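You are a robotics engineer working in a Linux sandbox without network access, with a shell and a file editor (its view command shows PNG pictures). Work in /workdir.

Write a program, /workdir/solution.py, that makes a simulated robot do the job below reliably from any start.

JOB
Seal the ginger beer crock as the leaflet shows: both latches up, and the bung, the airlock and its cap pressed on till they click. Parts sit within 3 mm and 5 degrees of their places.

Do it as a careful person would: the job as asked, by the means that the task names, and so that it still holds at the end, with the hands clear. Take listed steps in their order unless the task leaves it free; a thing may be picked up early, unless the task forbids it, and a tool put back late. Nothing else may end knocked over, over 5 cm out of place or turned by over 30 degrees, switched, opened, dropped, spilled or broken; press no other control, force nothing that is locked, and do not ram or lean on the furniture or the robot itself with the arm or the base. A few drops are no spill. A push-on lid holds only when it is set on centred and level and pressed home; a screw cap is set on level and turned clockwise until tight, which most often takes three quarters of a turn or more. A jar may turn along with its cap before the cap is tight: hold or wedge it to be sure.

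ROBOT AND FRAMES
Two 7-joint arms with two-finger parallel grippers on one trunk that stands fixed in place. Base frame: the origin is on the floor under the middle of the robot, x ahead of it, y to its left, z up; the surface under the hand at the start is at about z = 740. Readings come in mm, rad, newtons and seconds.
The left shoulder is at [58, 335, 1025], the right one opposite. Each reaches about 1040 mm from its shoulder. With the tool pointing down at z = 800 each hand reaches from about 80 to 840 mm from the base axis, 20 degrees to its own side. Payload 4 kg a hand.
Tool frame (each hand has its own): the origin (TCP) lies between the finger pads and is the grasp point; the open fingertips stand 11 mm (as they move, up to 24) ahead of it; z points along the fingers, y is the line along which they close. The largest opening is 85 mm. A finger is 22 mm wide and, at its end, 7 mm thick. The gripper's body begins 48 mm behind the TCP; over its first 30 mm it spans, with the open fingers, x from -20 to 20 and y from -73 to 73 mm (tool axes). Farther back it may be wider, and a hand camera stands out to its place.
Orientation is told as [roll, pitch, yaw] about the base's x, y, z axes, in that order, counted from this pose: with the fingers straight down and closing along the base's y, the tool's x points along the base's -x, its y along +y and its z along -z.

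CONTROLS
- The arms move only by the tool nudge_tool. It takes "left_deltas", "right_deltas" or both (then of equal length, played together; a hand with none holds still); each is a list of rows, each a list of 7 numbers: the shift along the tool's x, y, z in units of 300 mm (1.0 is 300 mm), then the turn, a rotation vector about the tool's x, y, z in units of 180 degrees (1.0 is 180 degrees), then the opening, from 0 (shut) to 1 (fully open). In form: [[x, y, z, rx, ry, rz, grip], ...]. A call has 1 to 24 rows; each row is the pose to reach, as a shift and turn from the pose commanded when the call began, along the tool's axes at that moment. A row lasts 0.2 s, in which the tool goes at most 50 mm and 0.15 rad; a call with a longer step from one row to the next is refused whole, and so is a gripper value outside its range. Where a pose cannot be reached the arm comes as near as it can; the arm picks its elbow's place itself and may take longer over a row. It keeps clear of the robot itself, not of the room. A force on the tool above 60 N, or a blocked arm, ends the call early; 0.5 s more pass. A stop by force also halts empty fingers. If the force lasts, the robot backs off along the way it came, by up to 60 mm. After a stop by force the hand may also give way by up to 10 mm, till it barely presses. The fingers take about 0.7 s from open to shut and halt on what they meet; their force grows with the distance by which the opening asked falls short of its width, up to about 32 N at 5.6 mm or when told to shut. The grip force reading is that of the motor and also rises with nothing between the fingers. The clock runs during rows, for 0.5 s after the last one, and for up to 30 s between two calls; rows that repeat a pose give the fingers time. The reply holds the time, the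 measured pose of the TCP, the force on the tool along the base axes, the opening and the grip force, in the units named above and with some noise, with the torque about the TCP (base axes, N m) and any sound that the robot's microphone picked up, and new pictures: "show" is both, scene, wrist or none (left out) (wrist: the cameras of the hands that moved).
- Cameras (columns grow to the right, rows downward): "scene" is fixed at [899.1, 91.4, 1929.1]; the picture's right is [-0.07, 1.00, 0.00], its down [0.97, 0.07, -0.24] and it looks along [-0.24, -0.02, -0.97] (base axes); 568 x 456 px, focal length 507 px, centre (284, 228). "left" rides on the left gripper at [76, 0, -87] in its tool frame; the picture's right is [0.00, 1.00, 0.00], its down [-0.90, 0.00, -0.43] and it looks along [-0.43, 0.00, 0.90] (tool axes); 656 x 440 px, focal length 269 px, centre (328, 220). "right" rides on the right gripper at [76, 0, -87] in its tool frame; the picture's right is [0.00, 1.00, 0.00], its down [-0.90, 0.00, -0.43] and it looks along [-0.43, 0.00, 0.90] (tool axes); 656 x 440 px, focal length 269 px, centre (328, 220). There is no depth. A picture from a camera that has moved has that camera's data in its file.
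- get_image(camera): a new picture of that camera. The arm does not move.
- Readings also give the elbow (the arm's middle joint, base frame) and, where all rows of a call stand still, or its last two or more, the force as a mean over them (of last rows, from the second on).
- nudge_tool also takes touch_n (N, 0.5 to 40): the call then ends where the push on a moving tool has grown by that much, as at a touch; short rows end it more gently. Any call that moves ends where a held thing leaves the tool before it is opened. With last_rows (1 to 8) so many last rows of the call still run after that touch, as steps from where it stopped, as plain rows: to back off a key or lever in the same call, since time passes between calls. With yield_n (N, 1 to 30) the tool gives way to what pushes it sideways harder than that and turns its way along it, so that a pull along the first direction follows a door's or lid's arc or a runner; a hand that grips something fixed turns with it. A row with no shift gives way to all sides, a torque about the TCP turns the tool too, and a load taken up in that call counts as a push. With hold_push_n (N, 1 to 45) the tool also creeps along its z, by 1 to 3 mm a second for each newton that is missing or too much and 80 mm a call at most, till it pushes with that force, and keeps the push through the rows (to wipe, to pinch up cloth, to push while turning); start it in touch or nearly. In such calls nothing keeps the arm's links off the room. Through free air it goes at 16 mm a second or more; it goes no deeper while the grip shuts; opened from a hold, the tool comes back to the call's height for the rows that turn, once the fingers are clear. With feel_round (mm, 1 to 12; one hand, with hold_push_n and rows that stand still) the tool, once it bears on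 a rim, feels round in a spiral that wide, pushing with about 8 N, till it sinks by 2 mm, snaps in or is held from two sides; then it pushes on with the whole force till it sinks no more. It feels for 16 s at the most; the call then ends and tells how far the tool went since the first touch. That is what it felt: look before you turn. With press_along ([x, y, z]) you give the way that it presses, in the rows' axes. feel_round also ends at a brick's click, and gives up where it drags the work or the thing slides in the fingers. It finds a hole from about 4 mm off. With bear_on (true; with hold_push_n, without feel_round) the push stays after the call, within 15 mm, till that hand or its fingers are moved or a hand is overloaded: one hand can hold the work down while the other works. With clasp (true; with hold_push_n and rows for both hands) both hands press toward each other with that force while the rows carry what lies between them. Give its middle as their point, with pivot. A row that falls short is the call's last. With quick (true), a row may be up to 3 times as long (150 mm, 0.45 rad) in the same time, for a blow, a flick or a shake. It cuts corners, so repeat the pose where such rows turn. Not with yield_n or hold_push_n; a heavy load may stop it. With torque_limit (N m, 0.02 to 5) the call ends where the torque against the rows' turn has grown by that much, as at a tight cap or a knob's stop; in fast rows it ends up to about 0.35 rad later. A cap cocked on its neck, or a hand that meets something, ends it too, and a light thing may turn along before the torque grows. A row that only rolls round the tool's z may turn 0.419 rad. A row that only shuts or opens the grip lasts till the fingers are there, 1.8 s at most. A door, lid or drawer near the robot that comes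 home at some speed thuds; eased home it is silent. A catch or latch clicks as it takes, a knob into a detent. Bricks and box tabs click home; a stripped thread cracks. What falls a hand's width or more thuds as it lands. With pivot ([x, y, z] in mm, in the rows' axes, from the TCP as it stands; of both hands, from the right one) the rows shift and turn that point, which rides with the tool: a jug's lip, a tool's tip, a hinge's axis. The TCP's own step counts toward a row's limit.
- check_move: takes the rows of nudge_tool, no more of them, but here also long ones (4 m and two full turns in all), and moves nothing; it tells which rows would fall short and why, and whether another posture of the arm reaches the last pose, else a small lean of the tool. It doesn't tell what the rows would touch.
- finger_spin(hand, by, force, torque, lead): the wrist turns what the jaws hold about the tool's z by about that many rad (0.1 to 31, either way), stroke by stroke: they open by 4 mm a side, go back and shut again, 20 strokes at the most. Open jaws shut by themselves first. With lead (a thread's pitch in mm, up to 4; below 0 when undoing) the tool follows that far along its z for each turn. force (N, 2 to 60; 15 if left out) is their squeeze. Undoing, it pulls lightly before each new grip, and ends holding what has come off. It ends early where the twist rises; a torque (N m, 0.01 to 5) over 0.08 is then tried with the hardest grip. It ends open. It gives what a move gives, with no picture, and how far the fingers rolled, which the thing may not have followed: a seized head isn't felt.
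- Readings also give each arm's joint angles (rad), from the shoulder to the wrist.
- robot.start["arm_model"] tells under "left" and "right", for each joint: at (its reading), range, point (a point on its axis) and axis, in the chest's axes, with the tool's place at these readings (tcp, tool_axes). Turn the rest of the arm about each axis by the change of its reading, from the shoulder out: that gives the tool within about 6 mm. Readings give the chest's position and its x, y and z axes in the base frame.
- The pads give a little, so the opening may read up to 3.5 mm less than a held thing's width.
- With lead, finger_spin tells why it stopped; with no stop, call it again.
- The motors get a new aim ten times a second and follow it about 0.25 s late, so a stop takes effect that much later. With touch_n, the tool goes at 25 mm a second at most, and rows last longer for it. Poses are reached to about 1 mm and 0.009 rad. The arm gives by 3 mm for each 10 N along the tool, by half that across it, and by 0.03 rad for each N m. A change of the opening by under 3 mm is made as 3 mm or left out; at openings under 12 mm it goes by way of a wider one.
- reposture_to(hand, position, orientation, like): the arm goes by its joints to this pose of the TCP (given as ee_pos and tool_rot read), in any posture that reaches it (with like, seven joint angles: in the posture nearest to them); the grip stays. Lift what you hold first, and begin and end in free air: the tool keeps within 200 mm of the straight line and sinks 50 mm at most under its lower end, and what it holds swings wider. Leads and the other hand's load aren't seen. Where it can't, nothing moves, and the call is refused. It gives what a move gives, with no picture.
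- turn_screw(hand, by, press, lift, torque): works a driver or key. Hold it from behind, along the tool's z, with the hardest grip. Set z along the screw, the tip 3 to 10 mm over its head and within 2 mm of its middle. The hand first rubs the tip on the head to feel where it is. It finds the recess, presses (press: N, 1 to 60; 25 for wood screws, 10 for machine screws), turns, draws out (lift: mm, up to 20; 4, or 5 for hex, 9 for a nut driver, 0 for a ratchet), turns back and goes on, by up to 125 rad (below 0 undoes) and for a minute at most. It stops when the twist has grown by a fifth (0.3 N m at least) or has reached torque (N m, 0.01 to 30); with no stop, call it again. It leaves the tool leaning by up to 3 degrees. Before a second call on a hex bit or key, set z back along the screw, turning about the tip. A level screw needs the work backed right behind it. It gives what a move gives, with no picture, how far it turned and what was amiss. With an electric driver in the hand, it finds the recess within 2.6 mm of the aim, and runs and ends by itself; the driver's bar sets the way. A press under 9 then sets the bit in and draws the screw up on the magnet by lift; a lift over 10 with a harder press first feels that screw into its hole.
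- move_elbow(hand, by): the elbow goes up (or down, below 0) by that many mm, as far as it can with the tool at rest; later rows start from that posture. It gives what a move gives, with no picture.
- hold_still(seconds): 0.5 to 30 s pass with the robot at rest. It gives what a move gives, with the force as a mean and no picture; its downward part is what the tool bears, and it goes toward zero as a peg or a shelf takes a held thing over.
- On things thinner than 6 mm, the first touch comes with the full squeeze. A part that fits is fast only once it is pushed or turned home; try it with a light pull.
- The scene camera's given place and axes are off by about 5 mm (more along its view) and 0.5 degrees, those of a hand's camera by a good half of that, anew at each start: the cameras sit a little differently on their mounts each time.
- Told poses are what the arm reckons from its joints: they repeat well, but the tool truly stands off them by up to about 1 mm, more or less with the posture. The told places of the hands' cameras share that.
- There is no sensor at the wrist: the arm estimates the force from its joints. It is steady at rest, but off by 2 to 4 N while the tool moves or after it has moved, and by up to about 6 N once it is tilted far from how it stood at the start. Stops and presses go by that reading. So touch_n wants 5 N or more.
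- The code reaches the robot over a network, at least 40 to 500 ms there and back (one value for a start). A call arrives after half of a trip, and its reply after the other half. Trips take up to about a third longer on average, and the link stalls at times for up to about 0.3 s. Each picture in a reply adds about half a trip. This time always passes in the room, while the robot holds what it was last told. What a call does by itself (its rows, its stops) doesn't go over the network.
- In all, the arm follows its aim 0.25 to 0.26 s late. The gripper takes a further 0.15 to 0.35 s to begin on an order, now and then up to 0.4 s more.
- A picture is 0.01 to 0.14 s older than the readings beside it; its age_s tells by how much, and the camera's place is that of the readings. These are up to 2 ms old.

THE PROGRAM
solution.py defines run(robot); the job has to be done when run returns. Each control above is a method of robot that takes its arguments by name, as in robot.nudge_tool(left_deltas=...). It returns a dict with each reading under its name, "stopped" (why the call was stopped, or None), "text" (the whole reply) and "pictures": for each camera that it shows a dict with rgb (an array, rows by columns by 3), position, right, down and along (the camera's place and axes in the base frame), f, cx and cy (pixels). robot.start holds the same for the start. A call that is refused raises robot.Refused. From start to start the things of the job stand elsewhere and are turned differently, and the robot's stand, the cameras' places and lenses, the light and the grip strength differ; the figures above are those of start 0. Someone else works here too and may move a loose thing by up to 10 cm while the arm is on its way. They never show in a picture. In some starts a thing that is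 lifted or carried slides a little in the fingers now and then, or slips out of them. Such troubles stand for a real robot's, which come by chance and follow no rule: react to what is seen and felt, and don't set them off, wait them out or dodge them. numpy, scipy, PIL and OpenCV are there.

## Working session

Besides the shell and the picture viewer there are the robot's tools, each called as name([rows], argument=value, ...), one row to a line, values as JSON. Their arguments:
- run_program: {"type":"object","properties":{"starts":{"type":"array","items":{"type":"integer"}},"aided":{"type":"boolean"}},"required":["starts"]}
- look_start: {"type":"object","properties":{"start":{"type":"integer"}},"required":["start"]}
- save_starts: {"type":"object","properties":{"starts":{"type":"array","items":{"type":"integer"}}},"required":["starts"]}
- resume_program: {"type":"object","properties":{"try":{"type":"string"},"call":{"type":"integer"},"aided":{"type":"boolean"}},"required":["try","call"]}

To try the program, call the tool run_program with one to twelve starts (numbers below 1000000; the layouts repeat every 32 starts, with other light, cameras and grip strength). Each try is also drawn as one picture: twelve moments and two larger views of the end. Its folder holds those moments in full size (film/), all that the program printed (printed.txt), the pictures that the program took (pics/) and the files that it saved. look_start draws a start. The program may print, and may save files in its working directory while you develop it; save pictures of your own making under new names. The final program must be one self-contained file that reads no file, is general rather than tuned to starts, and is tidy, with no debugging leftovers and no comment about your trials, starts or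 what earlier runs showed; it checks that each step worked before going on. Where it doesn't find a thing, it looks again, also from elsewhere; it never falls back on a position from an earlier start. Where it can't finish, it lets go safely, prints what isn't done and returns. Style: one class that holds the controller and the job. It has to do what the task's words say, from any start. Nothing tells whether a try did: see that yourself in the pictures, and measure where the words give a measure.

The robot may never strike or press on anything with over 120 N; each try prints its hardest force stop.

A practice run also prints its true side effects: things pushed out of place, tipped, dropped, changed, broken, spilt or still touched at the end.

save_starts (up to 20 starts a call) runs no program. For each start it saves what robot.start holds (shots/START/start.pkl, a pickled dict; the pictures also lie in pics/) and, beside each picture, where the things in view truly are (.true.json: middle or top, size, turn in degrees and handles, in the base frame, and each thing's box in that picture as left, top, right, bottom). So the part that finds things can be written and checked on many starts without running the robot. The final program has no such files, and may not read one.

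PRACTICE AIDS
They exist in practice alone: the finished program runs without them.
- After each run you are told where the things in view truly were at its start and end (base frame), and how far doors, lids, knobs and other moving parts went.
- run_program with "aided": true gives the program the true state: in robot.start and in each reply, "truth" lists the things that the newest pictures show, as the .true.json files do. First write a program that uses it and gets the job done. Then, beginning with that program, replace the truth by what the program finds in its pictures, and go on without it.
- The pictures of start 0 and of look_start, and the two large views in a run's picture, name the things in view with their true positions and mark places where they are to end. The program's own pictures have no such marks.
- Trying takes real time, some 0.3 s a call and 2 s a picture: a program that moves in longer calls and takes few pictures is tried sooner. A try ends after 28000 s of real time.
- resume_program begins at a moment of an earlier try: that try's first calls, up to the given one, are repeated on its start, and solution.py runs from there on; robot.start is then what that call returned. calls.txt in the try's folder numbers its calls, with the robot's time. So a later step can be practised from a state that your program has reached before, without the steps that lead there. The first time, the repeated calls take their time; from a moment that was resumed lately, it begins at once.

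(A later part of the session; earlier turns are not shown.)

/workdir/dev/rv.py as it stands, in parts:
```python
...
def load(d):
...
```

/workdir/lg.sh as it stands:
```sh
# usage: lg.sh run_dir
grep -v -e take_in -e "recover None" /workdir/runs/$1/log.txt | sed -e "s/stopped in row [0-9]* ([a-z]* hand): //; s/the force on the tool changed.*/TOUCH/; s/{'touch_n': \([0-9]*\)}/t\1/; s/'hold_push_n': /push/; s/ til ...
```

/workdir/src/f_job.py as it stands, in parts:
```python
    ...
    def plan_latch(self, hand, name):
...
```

```bash
cd /workdir; sh lg.sh 019_start3
```

```text
[0 t0] ===== ring cpu 0
[22 t57] #6 locate crock 0.83 544.2 28.5 740.0 err -28.8 -58.5 -0.1
[22 t57] #7 locate crock 0.85 545.2 28.3 740.0 err -27.8 -58.7 -0.1
[22 t57] #8 locate crock 0.85 544.7 29.0 740.0 err -28.3 -58.0 -0.1
[22 t57] #9 locate crock 0.00 544.7 29.0 740.0 err -28.3 -58.0 -0.1
[22 t57] calibrate right 0.0 0.0 0.0 0.00 0.00 0.00 dz 0.0 err -28.3 -58.0 -0.1
[44 t101] #15 locate crock 0.86 572.8 87.1 740.0 err -0.2 0.1 -0.1
[44 t101] #16 locate crock 0.90 573.9 87.0 740.0 err 0.9 -0.0 -0.1
[44 t101] #17 locate crock 0.81 573.9 87.4 740.0 err 0.9 0.4 -0.1
[44 t101] #18 locate crock 0.75 574.0 88.4 740.0 err 1.0 1.4 -0.1
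[44 t101] #19 locate crock 0.81 573.2 88.0 740.0 err 0.2 1.0 -0.1
[44 t101] #20 locate crock 0.85 573.3 87.0 740.0 err 0.3 0.0 -0.1
[44 t101] calibrate right 1.5 3.7 0.8 0.07 -0.19 0.19 dz 1.5 err 0.6 0.3 -0.1
[44 t101] pick ring right cost 9.9 lean 0 open 30
[47 t113] #21 locate ring 0.93 602.6 -363.8 752.0 err 0.6 -0.8 0.0
[49 t116] #22 locate ring 0.93 602.3 -363.8 752.0 err 0.3 -0.8 0.0
[51 t120]    r t12 [583.1, -290.4, 775.9] F [0, 0, 1] w 29.6  
[53 t123] #23 hold ring 0.93 0.00 d 0.5 0.1 0.7 w 8.8 err -0.3 -0.6 -0.7 tilt 0.3/0 true 0.3 75.3 21.6
[56 t127] #24 hold ring 0.95 0.00 d 0.6 -0.1 0.1 w 8.4 err -0.7 -0.8 -0.7 tilt 0.2/0 true 1.3 75.1 21.7
[58 t131] #25 hold ring 0.86 0.00 d 0.1 0.9 -1.9 w 8.0 err 0.7 -1.0 1.0 tilt 3.4/3 true 1.6 75.9 21.5
[58 t131] #25 locate crock 0.88 573.9 86.1 740.0 err 0.9 -0.9 -0.1
[61 t135] #26 hold ring 0.89 0.00 d 0.8 -0.9 0.8 w 8.0 err 0.8 -1.2 0.0 tilt 3.1/3 true 2.6 74.8 21.3
[61 t135] #26 locate crock 0.83 573.8 85.9 740.0 err 0.8 -1.1 -0.1
[63 t139]    r t7 [500.1, 84.3, 881.9] F [-1, 2, 1] w 8.0  
[67 t145] #27 confirm ring 0.87 0.06 0.23 -1.05 -1.90 err 0.8 -0.1 0.0
[67 t145] ===== lid cpu 25
[81 t169] #28 locate crock 0.85 574.4 88.0 740.0 err 1.4 1.0 -0.1
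[81 t169] #29 locate crock 0.87 573.1 87.0 740.0 err 0.1 -0.0 -0.1
[81 t169] #30 locate crock 0.89 571.3 87.2 740.0 err -1.7 0.2 -0.1
[81 t169] #31 locate crock 0.77 571.6 87.7 740.0 err -1.4 0.7 -0.1
[81 t169] #32 locate crock 0.86 572.6 87.7 740.0 err -0.4 0.7 -0.1
[81 t169] #33 locate crock 0.84 573.5 88.5 740.0 err 0.5 1.5 -0.1
[81 t169] calibrate left 0.9 -0.7 1.2 -0.46 0.40 -0.10 dz 0.5 err -0.7 1.7 -0.1
[81 t169] pick lid left cost 2.5 lean 0 open 64
[85 t178] #34 locate lid 0.89 694.7 314.2 740.0 err -1.3 2.2 0.0
[87 t181] #35 locate lid 0.91 694.6 314.2 740.0 err -1.4 2.2 0.0
[89 t186]    l t12 [694.8, 314.1, 775.7] F [-1, -1, 0] w 64.4  
[91 t188] #36 hold lid 0.90 0.00 d 0.3 -0.4 0.4 w 41.2 err -1.0 2.0 -0.4 tilt 0.4/0 true 1.2 1.6 19.3
[94 t193] #37 hold lid 0.86 0.00 d 0.3 0.2 -0.7 w 40.8 err -0.1 1.4 -0.4 tilt 0.3/0 true 0.7 1.3 18.7
[98 t199] #38 hold lid 0.87 0.00 d -0.2 -0.5 -0.4 w 40.8 err -0.4 1.0 0.1 tilt 0.1/1 true 0.7 0.3 18.8
[98 t199] #38 locate crock 0.71 572.5 88.8 740.0 err -0.5 1.8 -0.1
[101 t203] #39 hold lid 0.91 0.00 d 0.1 0.3 0.4 w 40.8 err -0.0 1.4 -1.0 tilt 0.1/0 true 0.5 1.0 18.1
[103 t207]    l t7 [572.3, 88.1, 887.6] F [0, 0, -2] w 40.8  TOUCH
[107 t213] #40 confirm lid 0.88 0.22 -0.18 0.02 -0.50 err -0.5 1.8 0.0
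[107 t213] ===== first latch cpu 30
[111 t220] #41 locate lid crock first latch 0.71 572.4 88.8 852.0 err -0.6 1.8 0.0
[113 t222] #42 locate lid crock first latch 0.78 572.7 88.2 852.0 err -0.3 1.2 0.0
[115 t226]    l t12 [684.1, 12.4, 831.2] F [-1, 0, 1] w 48.4  
[117 t232]    l  [651.6, 34.1, 885.0] F [5, -4, -5] w 26.0 ['heard: click'] 
[120 t236] #43 latch first latch 0 0.55 [('right crock latch', 100.0), ('left crock latch', 0.0)]
[120 t236] ===== second latch cpu 31
[124 t244] #44 locate lid crock second latch 0.84 568.0 90.9 852.0 err -1.0 1.9 0.0
[126 t246] #45 locate lid crock second latch 0.83 568.1 90.8 852.0 err -0.9 1.8 0.0
[128 t250]    l t12 [454.3, 168.6, 831.5] F [-1, -1, 0] w 47.6  
[130 t256]    l  [487.1, 146.4, 886.0] F [-3, 2, -5] w 26.0 ['heard: click'] 
[133 t261] #46 latch second latch 0 0.03 [('right crock latch', -0.0), ('left crock latch', -0.0)]
[133 t261] ===== bung cpu 31
[133 t261] pick bung right cost 4.4 lean 0 open 54
[137 t270] #47 locate bung 0.83 627.0 -151.0 769.0 err 0.0 0.0 0.0
[139 t273] #48 locate bung 0.85 626.8 -151.0 769.0 err -0.2 -0.0 0.0
[141 t277]    r t12 [626.9, -150.6, 805.8] F [0, 0, 1] w 54.0  
[143 t279] #49 hold bung 0.69 0.00 d -0.5 0.0 0.0 w 25.2 err -0.7 0.5 -0.0 true -0.4 0.5 25.6
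[146 t283] #50 hold bung 0.70 0.00 d -0.0 0.0 0.5 w 25.2 err -1.0 -0.1 0.1 tilt 0.1/0 true -0.1 -0.1 26.2
[148 t287] #51 hold bung 0.64 0.00 d -0.5 0.0 0.0 w 25.2 err -1.4 -0.4 -0.7 tilt 0.2/0 true 0.0 -0.1 25.4
[148 t287] #51 locate lid 0.90 573.6 86.1 852.0 err 0.6 0.1 0.0
[151 t290] #52 hold bung 0.67 0.00 d 0.0 -0.0 0.5 w 30.0 err -1.1 -0.4 -0.1 true -0.3 -0.1 26.5
[151 t290] #52 locate lid 0.92 573.5 86.0 852.0 err 0.5 0.0 0.0
[153 t294]    r t7 [573.7, 86.6, 919.3] F [-2, 1, 2] w 32.0  TOUCH
[154 t297]    r {push15} [573.7, 86.5, 913.8] F [-7, -2, 14] w 32.0  
[155 t300]    r {push22} [573.7, 86.6, 909.0] F [-8, -4, 22] w 32.0 ['heard: snap'] 
[156 t302]    r {push2} [573.9, 86.6, 909.2] F [-4, 1, 2] w 32.0  
[160 t308] #53 confirm bung 0.80 err -0.5 -1.0 0.0
[160 t308] ===== airlock cpu 33
[160 t308] pick airlock right cost 5.9 lean 90 open 85.0
[163 t312] #54 locate airlock 0.71 858.6 -234.8 757.5 err 0.2 0.2 0.5 tilt 90.0/90
[165 t315] #55 locate airlock 0.75 858.7 -234.4 757.5 err 0.2 0.7 0.5 tilt 90.0/90
[167 t319]    r t12 [835.1, -261.4, 762.6] F [-1, 1, 0] w 85.2  
[169 t322] #56 hold airlock 0.72 0.00 d 0.0 -0.0 -0.0 w 71.6 err -0.4 0.2 -0.5 tilt 90.0/88 true 0.9 -0.1 7.4
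[172 t326] #57 hold airlock 0.52 0.00 d -0.5 0.0 1.0 w 71.6 err -0.8 -0.3 -1.8 tilt 90.0/88 true 0.8 -0.7 7.2
[174 t332] #58 hold airlock 0.25 0.00 d -0.5 0.0 3.0 w 69.6 err 0.5 1.8 1.4 tilt 89.9/81 true 0.7 1.5 13.0
[176 t338]    r t6 [450.4, -174.8, 770.3] F [-2, 0, 1] w 69.6  TOUCH
[177 t340]    r {push2} [450.4, -175.4, 770.5] F [-2, 0, 2] w 69.6  
[180 t344] #59 locate airlock 0.52 471.6 -150.2 757.5 err -0.4 0.5 0.5 tilt 90.0/90
[180 t344] pick airlock right cost 4.3 lean 90 open 85.0
[183 t348] #60 locate airlock 0.63 472.1 -150.9 757.5 err -0.2 0.2 0.5 tilt 90.0/90
[185 t350] #61 locate airlock 0.51 471.6 -149.9 757.5 err -0.5 0.8 0.5 tilt 90.0/90
[187 t354]    r t12 [442.9, -172.0, 763.2] F [0, 2, -1] w 85.2  
[189 t356] #62 hold airlock 0.53 0.00 d -1.0 0.0 0.5 w 71.6 err -1.3 1.6 0.2 tilt 90.0/90 true 1.2 -0.1 8.0
[191 t360]    r  [443.4, -172.2, 869.7] F [-1, 2, -2] w 48.0  the held thing left the tool; the commanded pose is now the
[203 t391] #66 hold airlock 0.53 0.00 d 0.0 0.0 0.0 w 0.0 err -28.5 -48.7 130.6 tilt 89.9/91 true -49.3 -42.0 135.1
[213 t413] pick airlock right cost 8.7 lean 82 open 57
[217 t431] #70 locate airlock 0.63 450.5 -168.9 757.5 err 1.3 -0.5 0.5 tilt 90.0/91
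[219 t433] #71 locate airlock 0.64 451.2 -168.0 757.5 err 2.1 0.3 0.5 tilt 90.0/91
[221 t438]    r t12 [410.5, -194.3, 766.4] F [-1, 1, 1] w 57.6  
[223 t440] #72 hold airlock 0.69 0.00 d 0.5 0.0 -0.0 w 33.6 err 0.5 1.3 0.4 tilt 90.0/91 true -9.1 -0.9 12.6
[226 t444] #73 hold airlock 0.53 0.00 d 0.0 -0.0 0.0 w 33.6 err 0.5 1.5 0.5 tilt 90.0/91 true -9.0 -1.0 12.7
[230 t456] #74 hold airlock 0.45 4.00 d -2.2 -0.0 3.2 w 33.6 err 2.5 3.0 -2.7 tilt 3.8/1 true -10.8 1.3 9.1
[230 t456] #74 locate lid bung 0.78 574.2 88.1 852.0 err 0.2 1.1 0.0
[233 t459] #75 hold airlock 0.40 0.00 d 0.0 -0.0 -0.0 w 33.6 err 3.0 3.5 -3.0 tilt 0.2/3 true -10.9 1.5 8.2
[233 t459] #75 locate lid bung 0.55 574.8 88.3 852.0 err 0.8 1.3 0.0
[235 t464]    r t7 [565.8, 83.4, 947.2] F [-2, 0, 3] w 33.6  TOUCH
[236 t466]    r {push15} [567.4, 83.6, 927.4] F [0, 3, 5] w 33.6  
[237 t469]    r {push22} [566.9, 83.9, 925.0] F [-5, -2, 22] w 33.6 ['heard: snap'] 
[238 t472]    r {push2} [566.9, 83.9, 925.5] F [0, 1, 1] w 33.6  
[242 t477] #76 confirm airlock 0.56 err 1.8 2.3 -1.0 tilt 0.0/2
[242 t477] ===== float cpu 50
[242 t477] pick float right cost 6.5 lean 10 open 45
[247 t492] #77 locate float 0.81 677.0 -152.2 769.0 err 0.0 0.8 0.5
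[249 t494] #78 locate float 0.85 676.7 -152.5 769.0 err -0.3 0.5 0.5
[251 t499]    r t12 [674.1, -153.4, 816.8] F [-2, 2, 0] w 45.2  
[253 t500] #79 hold float 0.48 0.00 d -0.0 0.0 0.0 w 22.8 err -0.4 -0.3 -0.5 true -2.1 -0.2 30.3
[256 t505] #80 hold float 0.52 0.00 d -0.0 -0.0 0.0 w 22.8 err -0.7 -0.5 -0.1 true -1.8 -0.3 30.7
[258 t508] #81 hold float 0.44 0.00 d 0.0 0.0 0.5 w 22.8 err -0.5 -0.6 -0.4 tilt 0.4/0 true -1.8 -0.1 30.9
[258 t508] #81 locate lid airlock 0.79 572.7 85.9 852.0 err 0.7 -0.1 0.0
[261 t511] #82 hold float 0.47 0.00 d 0.0 -0.0 -0.5 w 22.8 err 0.3 -0.2 -0.4 tilt 0.2/0 true -2.6 -0.3 30.3
[261 t511] #82 locate lid airlock 0.79 572.7 85.6 852.0 err 0.7 -0.4 0.0
[263 t516]    r t7 [570.4, 83.2, 975.6] F [-1, 2, 1] w 22.8  
[267 t522] #83 confirm float 0.56 err 0.7 0.6 -0.5 tilt 0.0/1
[267 t522] ===== cap cpu 51
[267 t522] pick cap right cost 5.8 lean 10 open 64
[270 t527] #84 locate cap 0.82 722.7 -154.2 769.0 err 0.7 -0.2 0.5
[272 t529] #85 locate cap 0.81 722.4 -154.2 769.0 err 0.4 -0.2 0.5
[274 t533]    r t12 [719.5, -154.1, 793.9] F [-2, 2, 1] w 64.0  
[276 t536] #86 hold cap 0.79 0.00 d -0.5 0.0 0.5 w 42.0 err 0.0 -0.1 -1.1 true -0.6 -0.1 18.7
[279 t540] #87 hold cap 0.76 0.00 d -0.0 0.0 0.0 w 42.0 err 0.0 -0.3 -1.0 true -0.7 -0.3 18.8
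[282 t545] #88 hold cap 0.88 0.00 d -0.5 -0.0 0.5 w 42.0 err -0.4 -0.6 -0.5 tilt 0.3/0 true -0.6 -0.3 20.0
[282 t545] #88 locate lid airlock 0.76 572.8 85.6 852.0 err 0.8 -0.4 0.0
[285 t549] #89 hold cap 0.86 0.00 d -0.5 0.0 0.0 w 42.0 err -0.5 -0.8 -0.9 tilt 0.2/0 true -0.9 -0.4 19.6
[285 t549] #89 locate lid airlock 0.80 572.5 85.8 852.0 err 0.5 -0.2 0.0
[287 t554]    r t7 [571.4, 85.1, 965.6] F [-2, 1, 1] w 42.0  TOUCH
[288 t556]    r {push15} [571.6, 85.4, 963.9] F [-4, -1, 15] w 42.0 ['heard: snap'] 
[289 t559]    r {push2} [571.6, 85.2, 964.0] F [0, 3, 1] w 42.0  
[293 t565] #90 confirm cap 0.89 err -1.5 -0.2 -0.5 tilt 0.0/1
[294 t569] END cpu 53.076989251
```

```bash
cd /workdir; for s in 4 8; do echo "######## $s"; sh lg.sh 019_start$s | awk '/===== airlock/,/===== float/'; done
```

```text
######## 4
[147 t235] ===== airlock cpu 33
[147 t235] pick airlock right cost 6.0 lean 90 open 85.0
[150 t239] #50 locate airlock 0.70 908.3 -246.1 757.5 err 0.4 1.0 0.5 tilt 90.0/90
[152 t241] #51 locate airlock 0.74 906.8 -246.5 757.5 err -0.4 0.5 0.5 tilt 90.0/90
[154 t244]    r t12 [902.0, -282.7, 763.2] F [-2, 0, 1] w 85.2  
[156 t246] #52 hold airlock 0.85 0.00 d 0.5 -0.0 0.5 w 71.6 err -0.7 0.2 -0.7 tilt 90.0/89 true 1.5 0.1 7.6
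[159 t249] #53 hold airlock 0.70 0.00 d -0.0 0.0 0.0 w 71.6 err -1.0 0.3 -0.5 tilt 89.9/89 true 1.7 0.3 7.9
[161 t255] #54 hold airlock 0.32 0.00 d 0.5 0.0 1.0 w 71.6 err -0.2 0.9 -0.6 tilt 90.1/89 true 1.8 0.1 8.0
[163 t260]    r t6 [450.9, -237.4, 765.2] F [0, 0, 0] w 71.6  TOUCH
[164 t262]    r {push2} [451.3, -237.4, 765.1] F [0, 0, 2] w 71.6  
[167 t265] #55 locate airlock 0.44 484.0 -227.1 757.5 err -0.3 -1.0 0.5 tilt 90.0/90
[167 t265] pick airlock right cost 4.5 lean 90 open 85.0
[170 t268] #56 locate airlock 0.56 483.8 -227.1 757.5 err -0.6 -0.6 0.5 tilt 90.0/90
[172 t269] #57 locate airlock 0.46 483.8 -227.0 757.5 err -0.6 -0.8 0.5 tilt 90.0/90
[174 t273]    r t12 [450.1, -239.7, 764.5] F [2, -2, -1] w 84.4  
[176 t275] #58 hold airlock 0.51 0.00 d 0.5 0.0 -0.5 w 72.0 err 0.4 -0.5 0.9 tilt 90.0/90 true 0.1 0.2 8.0
[179 t278] #59 hold airlock 0.39 0.00 d 0.0 0.0 0.5 w 72.0 err 0.1 -0.1 0.3 tilt 90.0/90 true 0.5 0.0 7.9
[181 t280] #60 hold airlock 0.31 0.00 d 0.5 0.0 -0.0 w 72.0 err 0.9 -0.5 0.8 tilt 90.0/90 true 0.5 0.7 8.6
[183 t285]    r t6 [451.0, -238.0, 764.8] F [0, -1, 0] w 72.0  TOUCH
[184 t287]    r {push2} [451.1, -237.9, 764.8] F [0, -1, 0] w 72.0  
[187 t290] #61 locate airlock 0.50 483.8 -225.7 757.5 err -0.6 -0.5 0.5 tilt 90.0/90
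[187 t290] pick airlock right cost 4.5 lean 90 open 85.0
[190 t293] #62 locate airlock 0.55 483.2 -224.6 757.5 err -1.1 0.3 0.5 tilt 90.0/90
[192 t295] #63 locate airlock 0.46 483.3 -225.5 757.5 err -0.9 -0.6 0.5 tilt 90.0/90
[194 t298]    r t12 [449.6, -238.4, 764.6] F [2, 1, 1] w 84.8  
[196 t300] #64 hold airlock 0.53 0.00 d 1.0 0.0 -1.5 w 72.0 err 1.5 -1.9 1.7 tilt 90.0/90 true -0.8 0.8 8.7
[199 t304] #65 hold airlock 0.38 0.00 d -0.0 0.0 0.5 w 72.0 err 1.0 -1.6 1.1 tilt 90.0/90 true -0.6 0.5 8.5
[201 t306] #66 hold airlock 0.35 0.00 d -0.0 0.0 0.0 w 72.0 err 0.6 -1.3 1.5 tilt 90.0/90 true -0.1 0.2 8.8
[203 t310]    r t6 [450.3, -237.3, 765.3] F [2, -1, 1] w 72.0  TOUCH
[204 t312]    r {push2} [450.5, -237.2, 765.3] F [2, -1, 1] w 72.0  
[207 t315] #67 locate airlock 0.49 483.3 -225.4 757.5 err -1.0 -1.3 0.5 tilt 90.0/90
[216 t331] pick airlock right cost 7.9 lean 72 open 57
[220 t345] #71 locate airlock 0.59 482.7 -223.3 757.5 err -1.4 0.3 0.5 tilt 90.0/90
[222 t346] #72 locate airlock 0.64 483.4 -223.6 757.5 err -0.8 0.2 0.5 tilt 90.0/90
[224 t350]    r t12 [435.5, -239.3, 768.7] F [1, 0, 1] w 56.8  
[226 t352] #73 hold airlock 0.45 0.00 d 0.0 -0.0 0.0 w 34.0 err -0.9 -0.7 0.5 tilt 90.0/90 true -11.3 0.2 16.1
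[229 t355] #74 hold airlock 0.39 0.00 d 0.0 0.0 0.5 w 34.0 err -0.2 -0.6 0.6 tilt 90.1/90 true -10.6 0.4 16.5
[232 t363] #75 hold airlock 0.54 -2.00 d -3.4 0.0 -0.6 w 33.6 err 0.7 0.1 -1.4 tilt 2.0/1 true -12.2 -0.5 15.5
[232 t363] #75 locate lid bung 0.74 582.7 30.5 852.0 err 0.7 0.5 -0.0
[235 t366] #76 hold airlock 0.49 0.00 d 0.0 0.0 0.0 w 33.6 err 0.8 0.4 -1.3 tilt 0.3/1 true -12.5 -0.5 15.3
[235 t366] #76 locate lid bung 0.63 582.5 30.0 852.0 err 0.5 0.0 -0.0
[237 t370]    r t7 [574.0, 21.0, 931.9] F [4, 0, 1] w 33.6  TOUCH
[238 t373]    r {push15} [574.1, 20.9, 930.3] F [0, -3, 15] w 33.6 ['heard: snap'] 
[239 t375]    r {push2} [574.3, 21.0, 930.6] F [3, 2, 1] w 33.6  
[243 t380] #77 confirm airlock 0.58 err 0.5 1.0 -0.0 tilt 0.0/1
[243 t380] ===== float cpu 47
######## 8
[135 t216] ===== airlock cpu 26
[135 t216] pick airlock right cost 4.8 lean 90 open 85.0
[138 t220] #45 locate airlock 0.64 759.9 -103.2 757.5 err 0.5 0.4 0.5 tilt 90.0/90
[140 t221] #46 locate airlock 0.65 759.7 -103.7 757.5 err 0.2 -0.1 0.5 tilt 90.0/90
[142 t225]    r t12 [772.0, -137.6, 764.3] F [3, -2, 3] w 85.2  
[144 t227] #47 hold airlock 0.79 0.00 d 0.0 0.0 0.0 w 72.0 err 0.2 -0.2 0.5 tilt 90.0/90 true -0.1 -0.3 8.3
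[147 t230] #48 hold airlock 0.70 0.00 d 0.0 0.0 0.0 w 72.0 err -0.7 -0.4 -0.0 tilt 90.0/90 true 0.9 -0.1 7.9
[149 t235] #49 hold airlock 0.42 0.00 d -0.5 0.0 -0.5 w 72.0 err -0.7 0.7 0.6 tilt 90.0/90 true 0.5 -0.5 7.8
[151 t240]    r t6 [450.3, -357.1, 764.7] F [0, -3, 2] w 72.0  TOUCH
[152 t242]    r {push2} [450.2, -357.0, 764.9] F [0, -4, 2] w 72.0  
[155 t245] #50 locate airlock 0.52 480.8 -346.9 757.5 err -0.4 0.9 0.5 tilt 90.0/91
[155 t245] pick airlock right cost 4.4 lean 90 open 85.0
[158 t248] #51 locate airlock 0.58 480.5 -347.8 757.5 err -0.9 0.6 0.5 tilt 90.0/91
[160 t250] #52 locate airlock 0.51 480.6 -347.6 757.5 err -0.8 0.9 0.5 tilt 90.0/91
[162 t253]    r t12 [445.8, -358.6, 764.1] F [1, -1, 1] w 84.0  
[164 t255] #53 hold airlock 0.59 0.00 d -0.0 -0.0 -0.5 w 72.0 err 0.0 0.8 -0.0 tilt 90.0/90 true 1.1 0.2 7.0
[167 t258] #54 hold airlock 0.38 0.00 d 0.0 0.0 0.0 w 72.0 err 0.0 0.8 0.2 tilt 90.0/90 true 1.1 0.2 7.2
[169 t260] #55 hold airlock 0.39 0.00 d -0.0 0.0 -0.5 w 72.0 err -0.5 0.4 0.7 tilt 90.1/90 true 0.9 -0.3 7.2
[171 t265]    r t6 [450.6, -356.1, 764.5] F [2, -3, 3] w 72.0  TOUCH
[172 t266]    r {push2} [451.0, -356.7, 764.5] F [1, -4, 1] w 72.0  
[175 t269] #56 locate airlock 0.52 484.0 -345.1 757.5 err -1.2 0.6 0.5 tilt 90.0/91
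[175 t269] pick airlock right cost 4.4 lean 90 open 85.0
[178 t272] #57 locate airlock 0.57 484.2 -346.0 757.5 err -1.1 0.2 0.5 tilt 90.0/91
[180 t274] #58 locate airlock 0.54 484.3 -345.5 757.5 err -1.0 0.7 0.5 tilt 90.0/91
[182 t278]    r t12 [450.0, -356.8, 764.2] F [0, -1, 0] w 84.0  
[184 t279] #59 hold airlock 0.56 0.00 d -0.5 -0.0 -0.5 w 71.5 err 0.2 1.3 0.0 tilt 90.0/90 true 1.6 0.6 6.7
[187 t283] #60 hold airlock 0.45 0.00 d -0.0 0.0 0.0 w 71.5 err -0.3 0.3 0.6 tilt 90.0/90 true 0.9 -0.2 7.4
[189 t284] #61 hold airlock 0.43 0.00 d 0.0 0.0 0.0 w 71.5 err -0.2 0.6 1.2 tilt 89.9/90 true 1.2 -0.1 8.0
[191 t289]    r t6 [450.7, -357.5, 764.2] F [0, -2, 2] w 71.5  TOUCH
[192 t291]    r {push2} [450.6, -356.2, 764.3] F [-1, -2, 4] w 71.5  
[195 t294] #62 locate airlock 0.53 483.6 -344.7 757.5 err -0.5 0.9 0.5 tilt 90.0/91
[204 t309] pick airlock right cost 7.4 lean 72 open 57
[207 t321] #66 locate airlock 0.48 484.8 -345.0 757.5 err 0.5 1.1 0.5 tilt 90.0/91
[209 t323] #67 locate airlock 0.47 485.9 -344.6 757.5 err 1.6 1.4 0.5 tilt 90.0/91
[211 t326]    r t12 [437.9, -360.2, 768.1] F [-1, -1, 2] w 56.9  
[213 t328] #68 hold airlock 0.31 0.00 d -0.0 0.0 -0.0 w 33.6 err 1.8 0.0 0.5 tilt 90.0/90 true -8.5 0.4 15.1
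[216 t331] #69 hold airlock 0.27 0.00 d 0.0 -0.0 -0.0 w 33.6 err 0.8 0.1 0.1 tilt 90.1/90 true -9.5 -0.0 15.1
[221 t341] #70 hold airlock 0.55 0.00 d 0.0 0.0 0.0 w 33.6 err 0.1 0.2 -0.3 tilt 0.2/1 true -10.1 0.0 15.1
[221 t341] #70 locate lid bung 0.66 583.4 -131.4 852.0 err 0.4 0.6 -0.0
[224 t343] #71 hold airlock 0.48 0.00 d -0.5 0.0 -0.0 w 33.6 err 0.5 0.6 -1.2 tilt 0.2/0 true -9.8 0.6 14.5
[224 t343] #71 locate lid bung 0.63 582.6 -131.6 852.0 err -0.4 0.4 -0.0
[226 t348]    r t7 [572.2, -129.4, 928.5] F [2, 0, 5] w 33.6  TOUCH
[227 t350]    r {push15} [572.2, -129.2, 928.1] F [2, -1, 15] w 33.6  
[228 t352]    r {push22} [572.0, -129.6, 927.2] F [1, -1, 22] w 33.6 ['heard: snap'] 
[229 t355]    r {push2} [571.8, -129.5, 927.4] F [1, -1, 2] w 33.6  
[233 t359] #72 confirm airlock 0.61 err -0.4 0.4 -0.0
[233 t359] ===== float cpu 39
```

```bash
cd /workdir; for s in 1 0; do echo "######## $s"; sh lg.sh 019_start$s | awk '/===== airlock/,/===== float/'; done; echo "### 16"; sh lg.sh 019_start16 | awk '/===== first/,/===== bung/'; echo "### 6"; sh lg.sh 019_start6 | awk '/===== float/,/===== cap/'
```

```text
######## 1
[136 t199] ===== airlock cpu 25
[136 t199] pick airlock right cost 7.9 lean 90 open 57
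[140 t204] #45 locate airlock 0.76 665.3 -106.1 757.5 err -0.4 -0.5 0.5 tilt 90.0/90
[142 t206] #46 locate airlock 0.71 665.2 -105.3 757.5 err -0.4 0.0 0.5 tilt 90.0/90
[144 t209]    r t12 [708.8, -87.7, 767.7] F [0, 2, 0] w 57.3  
[155 t228] pick airlock right cost 3.6 lean 105 open 57
[158 t238] #50 locate airlock 0.73 731.2 -87.9 757.5 err 0.5 -0.0 0.5 tilt 90.0/91
[160 t240] #51 locate airlock 0.79 731.3 -87.9 757.5 err 0.6 0.1 0.5 tilt 90.0/91
[162 t243]    r t12 [773.5, -73.9, 767.7] F [0, 1, 1] w 57.3  
[164 t245] #52 hold airlock 0.80 0.00 d -0.0 -0.0 -0.0 w 33.6 err 0.5 0.2 0.5 tilt 90.0/91 true -11.3 -0.0 8.4
[167 t248] #53 hold airlock 0.70 0.00 d -0.0 0.0 -0.0 w 33.6 err -0.2 -0.1 0.7 tilt 90.0/91 true -10.6 -0.1 8.8
[170 t257] #54 hold airlock 0.50 0.00 d 1.0 0.0 0.5 w 33.6 err -1.0 -0.8 0.2 tilt 90.1/91 true -10.9 0.0 8.4
[172 t262]    r t6 [502.6, -298.4, 767.4] F [0, -1, 1] w 33.6  TOUCH
[173 t263]    r {push2} [502.7, -298.3, 767.4] F [0, -1, 1] w 33.6  
[176 t266] #55 locate airlock 0.74 537.1 -272.7 757.5 err -2.3 -0.6 0.5 tilt 90.0/91
[176 t266] pick airlock right cost 6.0 lean 58 open 57
[179 t273] #56 locate airlock 0.56 538.5 -271.9 757.5 err -0.8 0.3 0.5 tilt 90.0/91
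[181 t274] #57 locate airlock 0.50 538.8 -271.6 757.5 err -0.6 0.6 0.5 tilt 90.0/91
[183 t277]    r t12 [494.4, -302.4, 768.1] F [0, 0, 0] w 57.5  
[185 t279] #58 hold airlock 0.26 0.00 d 0.0 -0.0 0.0 w 34.0 err 0.1 0.1 0.5 tilt 90.0/90 true -8.8 -0.1 19.4
[188 t282] #59 hold airlock 0.26 0.00 d 1.0 0.0 2.0 w 34.0 err -0.4 0.2 -2.3 tilt 89.9/90 true -9.6 -0.4 19.2
[194 t293] #60 hold airlock 0.49 0.00 d -2.5 0.0 -0.5 w 34.0 err 0.9 -0.2 -1.8 tilt 0.0/1 true -9.7 -0.5 18.9
[194 t293] #60 locate lid bung 0.47 608.7 54.6 852.0 err 2.7 0.6 -0.0
[197 t297] #61 hold airlock 0.48 -2.00 d -0.8 0.0 -1.5 w 34.0 err 0.0 0.4 -1.2 tilt 2.0/1 true -9.9 0.3 19.4
[197 t297] #61 locate lid bung 0.83 606.4 53.8 852.0 err 0.4 -0.2 -0.0
[199 t301]    r t7 [595.3, 50.0, 936.7] F [-3, 2, 1] w 34.0  TOUCH
[200 t303]    r {push15} [595.1, 50.2, 932.2] F [-7, -1, 14] w 33.6  
[201 t305]    r {push22} [595.3, 50.5, 930.6] F [-7, -3, 22] w 33.6 ['heard: snap'] 
[202 t308]    r {push2} [595.8, 50.5, 931.0] F [0, 2, 2] w 33.6  
[206 t312] #62 confirm airlock 0.65 err -0.6 -0.2 -0.0 tilt 0.0/1
[206 t312] ===== float cpu 35
######## 0
[133 t208] ===== airlock cpu 25
[133 t208] pick airlock left cost 4.9 lean 45 open 57
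[137 t214] #45 locate airlock 0.74 462.6 73.1 757.5 err 1.1 -0.6 0.5 tilt 90.0/90
[139 t215] #46 locate airlock 0.60 461.7 72.7 757.5 err 0.3 -1.0 0.5 tilt 90.0/90
[141 t218]    l t12 [502.3, 112.8, 767.7] F [1, 2, 0] w 56.8  
[151 t235] pick airlock left cost 4.9 lean 45 open 57
[154 t245] #50 locate airlock 0.40 500.9 7.9 757.5 err 2.5 -1.2 0.5 tilt 90.0/91
[156 t246] #51 locate airlock 0.36 500.3 4.5 757.5 err 1.5 -4.5 0.5 tilt 90.0/91
[158 t250]    l t12 [513.6, 59.2, 767.8] F [3, 0, -1] w 57.5  
[160 t252] #52 hold airlock 0.42 0.00 d 0.5 -0.0 0.5 w 34.0 err -0.3 -3.5 -0.2 tilt 90.0/90 true -5.0 -0.5 19.3
[163 t255] #53 hold airlock 0.46 -4.00 d -2.7 0.0 -2.4 w 34.0 err -0.0 -4.3 0.6 tilt 93.9/90 true -4.9 -1.0 18.9
[166 t262] #54 hold airlock 0.70 2.00 d 2.6 -0.0 0.2 w 34.0 err 1.1 0.7 -1.9 tilt 2.0/4 true -6.0 0.1 18.5
[166 t262] #54 locate lid bung 0.86 690.7 41.6 852.0 err 1.7 1.6 -0.0
[169 t265] #55 hold airlock 0.82 0.00 d 1.0 0.0 -1.0 w 34.0 err 0.9 0.6 -1.0 tilt 0.2/2 true -5.5 0.1 18.2
[169 t265] #55 locate lid bung 0.86 690.7 41.4 852.0 err 1.7 1.4 -0.0
[171 t268]    l t7 [680.6, 35.0, 948.6] F [-1, 0, -3] w 34.0  TOUCH
[172 t270]    l {push15} [680.6, 35.1, 930.7] F [-7, 1, 13] w 33.6 ['heard: snap'] 
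[173 t273]    l {push2} [680.9, 35.2, 930.8] F [-3, -1, 2] w 33.6  
[177 t278] #56 confirm airlock 0.67 err 1.7 1.4 -0.0
[177 t278] ===== float cpu 32
### 16
[83 t128] ===== first latch cpu 22
[87 t138] #32 locate lid crock first latch 0.82 674.9 -17.4 852.0 err -1.1 2.6 0.0
[89 t140] #33 locate lid crock first latch 0.68 674.7 -18.4 852.0 err -1.3 1.6 0.0
[91 t143]    r t12 [717.8, -153.0, 830.5] F [0, 1, 1] w 48.5  
[96 t151] #34 latch first latch 15 0.66 [('right crock latch', 100.0), ('left crock latch', 12.1)]
[108 t179] #38 locate lid crock first latch 0.73 676.9 -20.6 852.0 err 0.9 0.4 0.0
[110 t180] #39 locate lid crock first latch 0.70 676.3 -20.3 852.0 err 0.3 0.7 -0.0
[112 t183]    l t12 [705.4, -109.7, 883.6] F [0, 0, 1] w 47.9  
[114 t188]    l  [704.0, -105.8, 885.9] F [4, -4, -6] w 26.0 ['heard: click'] 
[117 t192] #40 latch first latch 0 0.64 [('right crock latch', 100.0), ('left crock latch', 0.1)]
[117 t192] ===== second latch cpu 29
[120 t196] #41 locate lid crock second latch 0.86 675.7 -20.5 852.0 err -0.3 0.5 -0.0
[122 t198] #42 locate lid crock second latch 0.91 674.8 -20.1 852.0 err -1.2 0.9 -0.0
[124 t201]    l t12 [631.0, 110.3, 832.3] F [0, 0, 2] w 47.9  
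[126 t206]    l  [644.2, 75.9, 887.6] F [-3, 6, -4] w 26.0 ['heard: click'] 
[129 t210] #43 latch second latch 0 0.62 [('right crock latch', -0.0), ('left crock latch', 0.0)]
[129 t210] ===== bung cpu 30
### 6
[165 t253] ===== float cpu 28
[165 t253] pick float right cost 5.3 lean 10 open 45
[170 t261] #52 locate float 0.85 747.7 -197.9 769.0 err -1.3 0.1 0.5
[172 t262] #53 locate float 0.88 747.7 -197.4 769.0 err -1.3 0.6 0.5
[174 t265]    r t12 [745.0, -195.8, 817.2] F [0, -1, 1] w 45.3  
[176 t267] #54 hold float 0.71 0.00 d -0.0 -0.0 0.0 w 22.8 err -1.3 0.5 -0.5 true 0.8 0.2 30.8
[179 t270] #55 hold float 0.65 0.00 d 0.0 -0.0 0.0 w 22.8 err -1.5 0.4 0.3 true 0.8 0.4 31.6
[182 t273] #56 hold float 0.56 0.00 d -0.0 0.0 0.0 w 22.8 err -1.3 0.7 -0.5 tilt 0.1/0 true 0.8 -0.4 30.8
[182 t273] #56 locate lid airlock 0.78 588.9 12.9 852.0 err -2.1 0.9 0.0
[185 t275] #57 hold float 0.37 0.00 d -0.0 -0.0 0.0 w 22.8 err -1.9 0.3 0.1 tilt 0.1/0 true 0.4 0.2 31.5
[185 t275] #57 locate lid airlock 0.78 589.1 13.0 852.0 err -1.9 1.0 0.0
[187 t279]    r t7 [586.2, 13.9, 975.4] F [-3, -1, -1] w 22.8  
[191 t283] #58 confirm float 0.28 err -0.8 -0.0 20.7 tilt 0.1/1
[206 t316] #64 confirm float 0.45 err -0.6 0.5 -0.5 tilt 0.0/1
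[206 t316] ===== cap cpu 37
```

```bash
cd /workdir; sed -n 88,98p runs/019_start16/calls.txt | cut -c1-260; cat dev/ed.py; cat dev/rv.py; cat dev/zm.py; sh lg.sh 019_start4 | awk '/===== lid/,/===== first/'
```

```text
88 139.6 s nudge_tool
89 139.7 s get_image
90 141.0 s nudge_tool
91 142.6 s nudge_tool
92 144.1 s nudge_tool
93 148.0 s nudge_tool
94 149.8 s nudge_tool
95 151.4 s nudge_tool
96 151.5 s get_image
97 152.8 s nudge_tool
98 157.1 s reposture_to
import glob
def rep(a,b,n=1):
    hits=[f for f in sorted(glob.glob('/workdir/src/*.py')) if a in open(f).read()]
    assert len(hits)==1,(len(hits),a[:70])
    s=open(hits[0]).read(); assert n==0 or s.count(a)==n,(s.count(a),a[:70])
    open(hits[0],'w').write(s.replace(a,b))
def fn(name,new):
    "replace method `name` (with its decorator) by new text"
    import re
    for f in sorted(glob.glob('/workdir/src/*.py')):
        s=open(f).read(); k=re.search(r'(?m)^(    @staticmethod\n)?    def '+name+r'\(',s)
        if k:
            e=re.search(r'\n(?=    def |    @static|    # ---|\ndef run)',s[k.end():]); j=k.end()+e.start()+1 if e else len(s)
            open(f,'w').write(s[:k.start()]+(new.strip('\n')+'\n\n' if new.strip() else '')+s[j:]); return
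    raise KeyError(name)
from dev.vt import *
import copy
m=load_sol()
def load(d):
    d=glob.glob('/workdir/runs/'+d)[0]
    S=pickle.load(open(d+'/shots.pkl','rb')); start=pickle.load(open(d+'/start.pkl','rb'))
    for x in S: x['pic']['rgb']=cv2.imdecode(x['pic']['rgb'],-1)
    if 'calibrated' in S[0]['snap']:
        import re,os
        f='/tmp/mt_'+os.path.basename(d)
        if not os.path.exists(f):
            MT={}; RA=make(m,start).raised
            for k in re.finditer(r'\[(\d+) t\d+\] calibrate (\w+)',open(d+'/log.txt').read()):
                I=[i for i,x in enumerate(S) if x['n']<=int(k[1])][-6:]
                s,_=at(start,S,I[0]); s.mount={}; s.fit_mount(k[2],[mkview(s,S[i]) for i in I]); MT.update(s.mount); RA[k[2]]=s.raised[k[2]]
            pickle.dump((MT,RA),open(f,'wb'))
        MT,RA=pickle.load(open(f,'rb'))
        for x in S: x['snap'].update(mount=MT,raised=RA)
    return start,S
def at(start,S,i):
    s=make(m,start); vars(s).update(copy.deepcopy(S[i]['snap'])); s.mount={k:v for k,v in s.mount.items() if v.ndim==2}; return s,mkview(s,S[i])
def items(s,v): return list({k:p for k,p in s.things.items() if k!='rest'}.items())+list(v.carried.items())+[(n,s.latch_pose(n,a)) for n,a in s.latches.items()]
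def label(im,t): cv2.putText(im,str(t),(5,18),0,.6,(255,255,0),2); return im
def mid(n,p): return (p@[0,0,m.STACKS[n][-1][3]/2,1])[:3]
if __name__=='__main__':
    I=[]; k=1; raw=False
    for a in sys.argv[1:]:
        if '_' in a: start,S=load(a); continue
        if a=='raw': raw=not raw; continue
        s,v=at(start,S,int(a)); I.append(label(draw(s,v,[] if raw else items(s,v),mask=False),a))
    mont(I,'m.png',3 if len(I)>4 else 2,.9 if len(I)>4 else 1.2)
# zoomed crops round the fingertips: python3 -m dev.zm RUN idx... [raw]
from dev.rv import *
if __name__=='__main__':
    I=[]; raw=False; box=(248,170,408,330)
    for a in sys.argv[1:]:
        if '_' in a: start,S=load(a); continue
        if a=='raw': raw=not raw; continue
        if ',' in a: box=tuple(map(int,a.split(','))); continue
        s,v=at(start,S,int(a)); x0,y0,x1,y1=box; k=430/(x1-x0)
        im=cv2.resize(np.asarray(S[int(a)]['pic']['rgb'])[y0:y1,x0:x1],None,fx=k,fy=k,interpolation=cv2.INTER_CUBIC).copy()
        if not raw:
            for n,p in items(s,v):
                if n in ('leaflet','block'): continue
                for q in s.project(v,s.outline(n,p,v).points): cv2.circle(im,(int((q[0]-x0+.5)*k),int((q[1]-y0+.5)*k)),1,(0,255,0),-1)
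        I.append(label(im,a))
    mont(I,'m.png',4,1)
[45 t80] ===== lid cpu 17
[59 t100] #19 locate crock 0.90 578.4 24.4 740.0 err 0.4 -0.6 -0.1
[59 t100] #20 locate crock 0.90 579.3 24.5 740.0 err 1.3 -0.5 -0.1
[59 t100] #21 locate crock 0.85 579.9 24.5 740.0 err 1.9 -0.5 -0.1
[59 t100] #22 locate crock 0.77 581.1 24.7 740.0 err 3.1 -0.3 -0.1
[59 t100] #23 locate crock 0.89 579.6 25.3 740.0 err 1.6 0.3 -0.1
[59 t100] #24 locate crock 0.90 578.4 24.4 740.0 err 0.4 -0.6 -0.1
[59 t100] calibrate left 2.3 -0.5 0.4 0.24 0.01 0.30 dz 0.3 err 1.5 -0.9 -0.1
[59 t100] pick lid left cost 2.5 lean 0 open 64
[62 t107] #25 locate lid 0.91 571.4 270.8 740.0 err 1.4 -0.2 0.0
[64 t109] #26 locate lid 0.00 571.4 270.8 740.0 err -44.6 38.8 0.0
[72 t122] pick lid left cost 2.8 lean 0 open 64
[75 t132] #30 locate lid 0.90 632.1 217.9 740.0 err 1.1 -1.1 0.0
[77 t134] #31 locate lid 0.92 631.3 217.9 740.0 err 0.3 -1.1 0.0
[79 t137]    l t12 [630.7, 218.0, 775.4] F [1, 0, 1] w 64.4  
[81 t139] #32 hold lid 0.91 0.00 d -0.2 0.6 0.6 w 40.8 err 0.1 -0.9 -0.6 tilt 0.1/0 true 0.1 -0.3 19.1
[84 t143] #33 hold lid 0.92 0.00 d 0.2 -0.0 0.2 w 40.8 err 0.2 -1.6 -0.7 tilt 0.2/0 true 0.2 -1.0 19.2
[87 t147] #34 hold lid 0.91 0.00 d 0.1 -0.4 -0.1 w 40.8 err 0.4 -0.2 -0.5 tilt 0.2/0 true 0.1 0.1 19.3
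[87 t147] #34 locate crock 0.86 578.8 24.7 740.0 err 0.8 -0.3 -0.1
[90 t150] #35 hold lid 0.91 0.00 d 0.4 -0.1 -0.5 w 40.8 err -0.3 -0.7 -0.4 tilt 0.2/0 true 0.7 -0.6 18.9
[92 t153]    l t7 [578.6, 25.0, 887.7] F [0, -1, -2] w 40.8  TOUCH
[96 t158] #36 confirm lid 0.86 0.18 0.57 -0.51 -0.61 err -0.2 -0.3 0.0
[96 t158] ===== first latch cpu 30
```

```bash
cd /workdir; python3 -m dev.rv 019_start16 33 34 39 40; python3 - <<'E'
from dev.rv import *
start,S=load('019_start16')
s,v=at(start,S,31)
for h in m.HANDS:
    p=s.plan_latch(h,'first latch')
    if p: print(h,p.cost,np.degrees(p.way))
E
```

```text
left 9.616008862940706 [-24. -24.   8. 180.]
right 8.444432211053394 [ 12.  24.   8. 180.]
```

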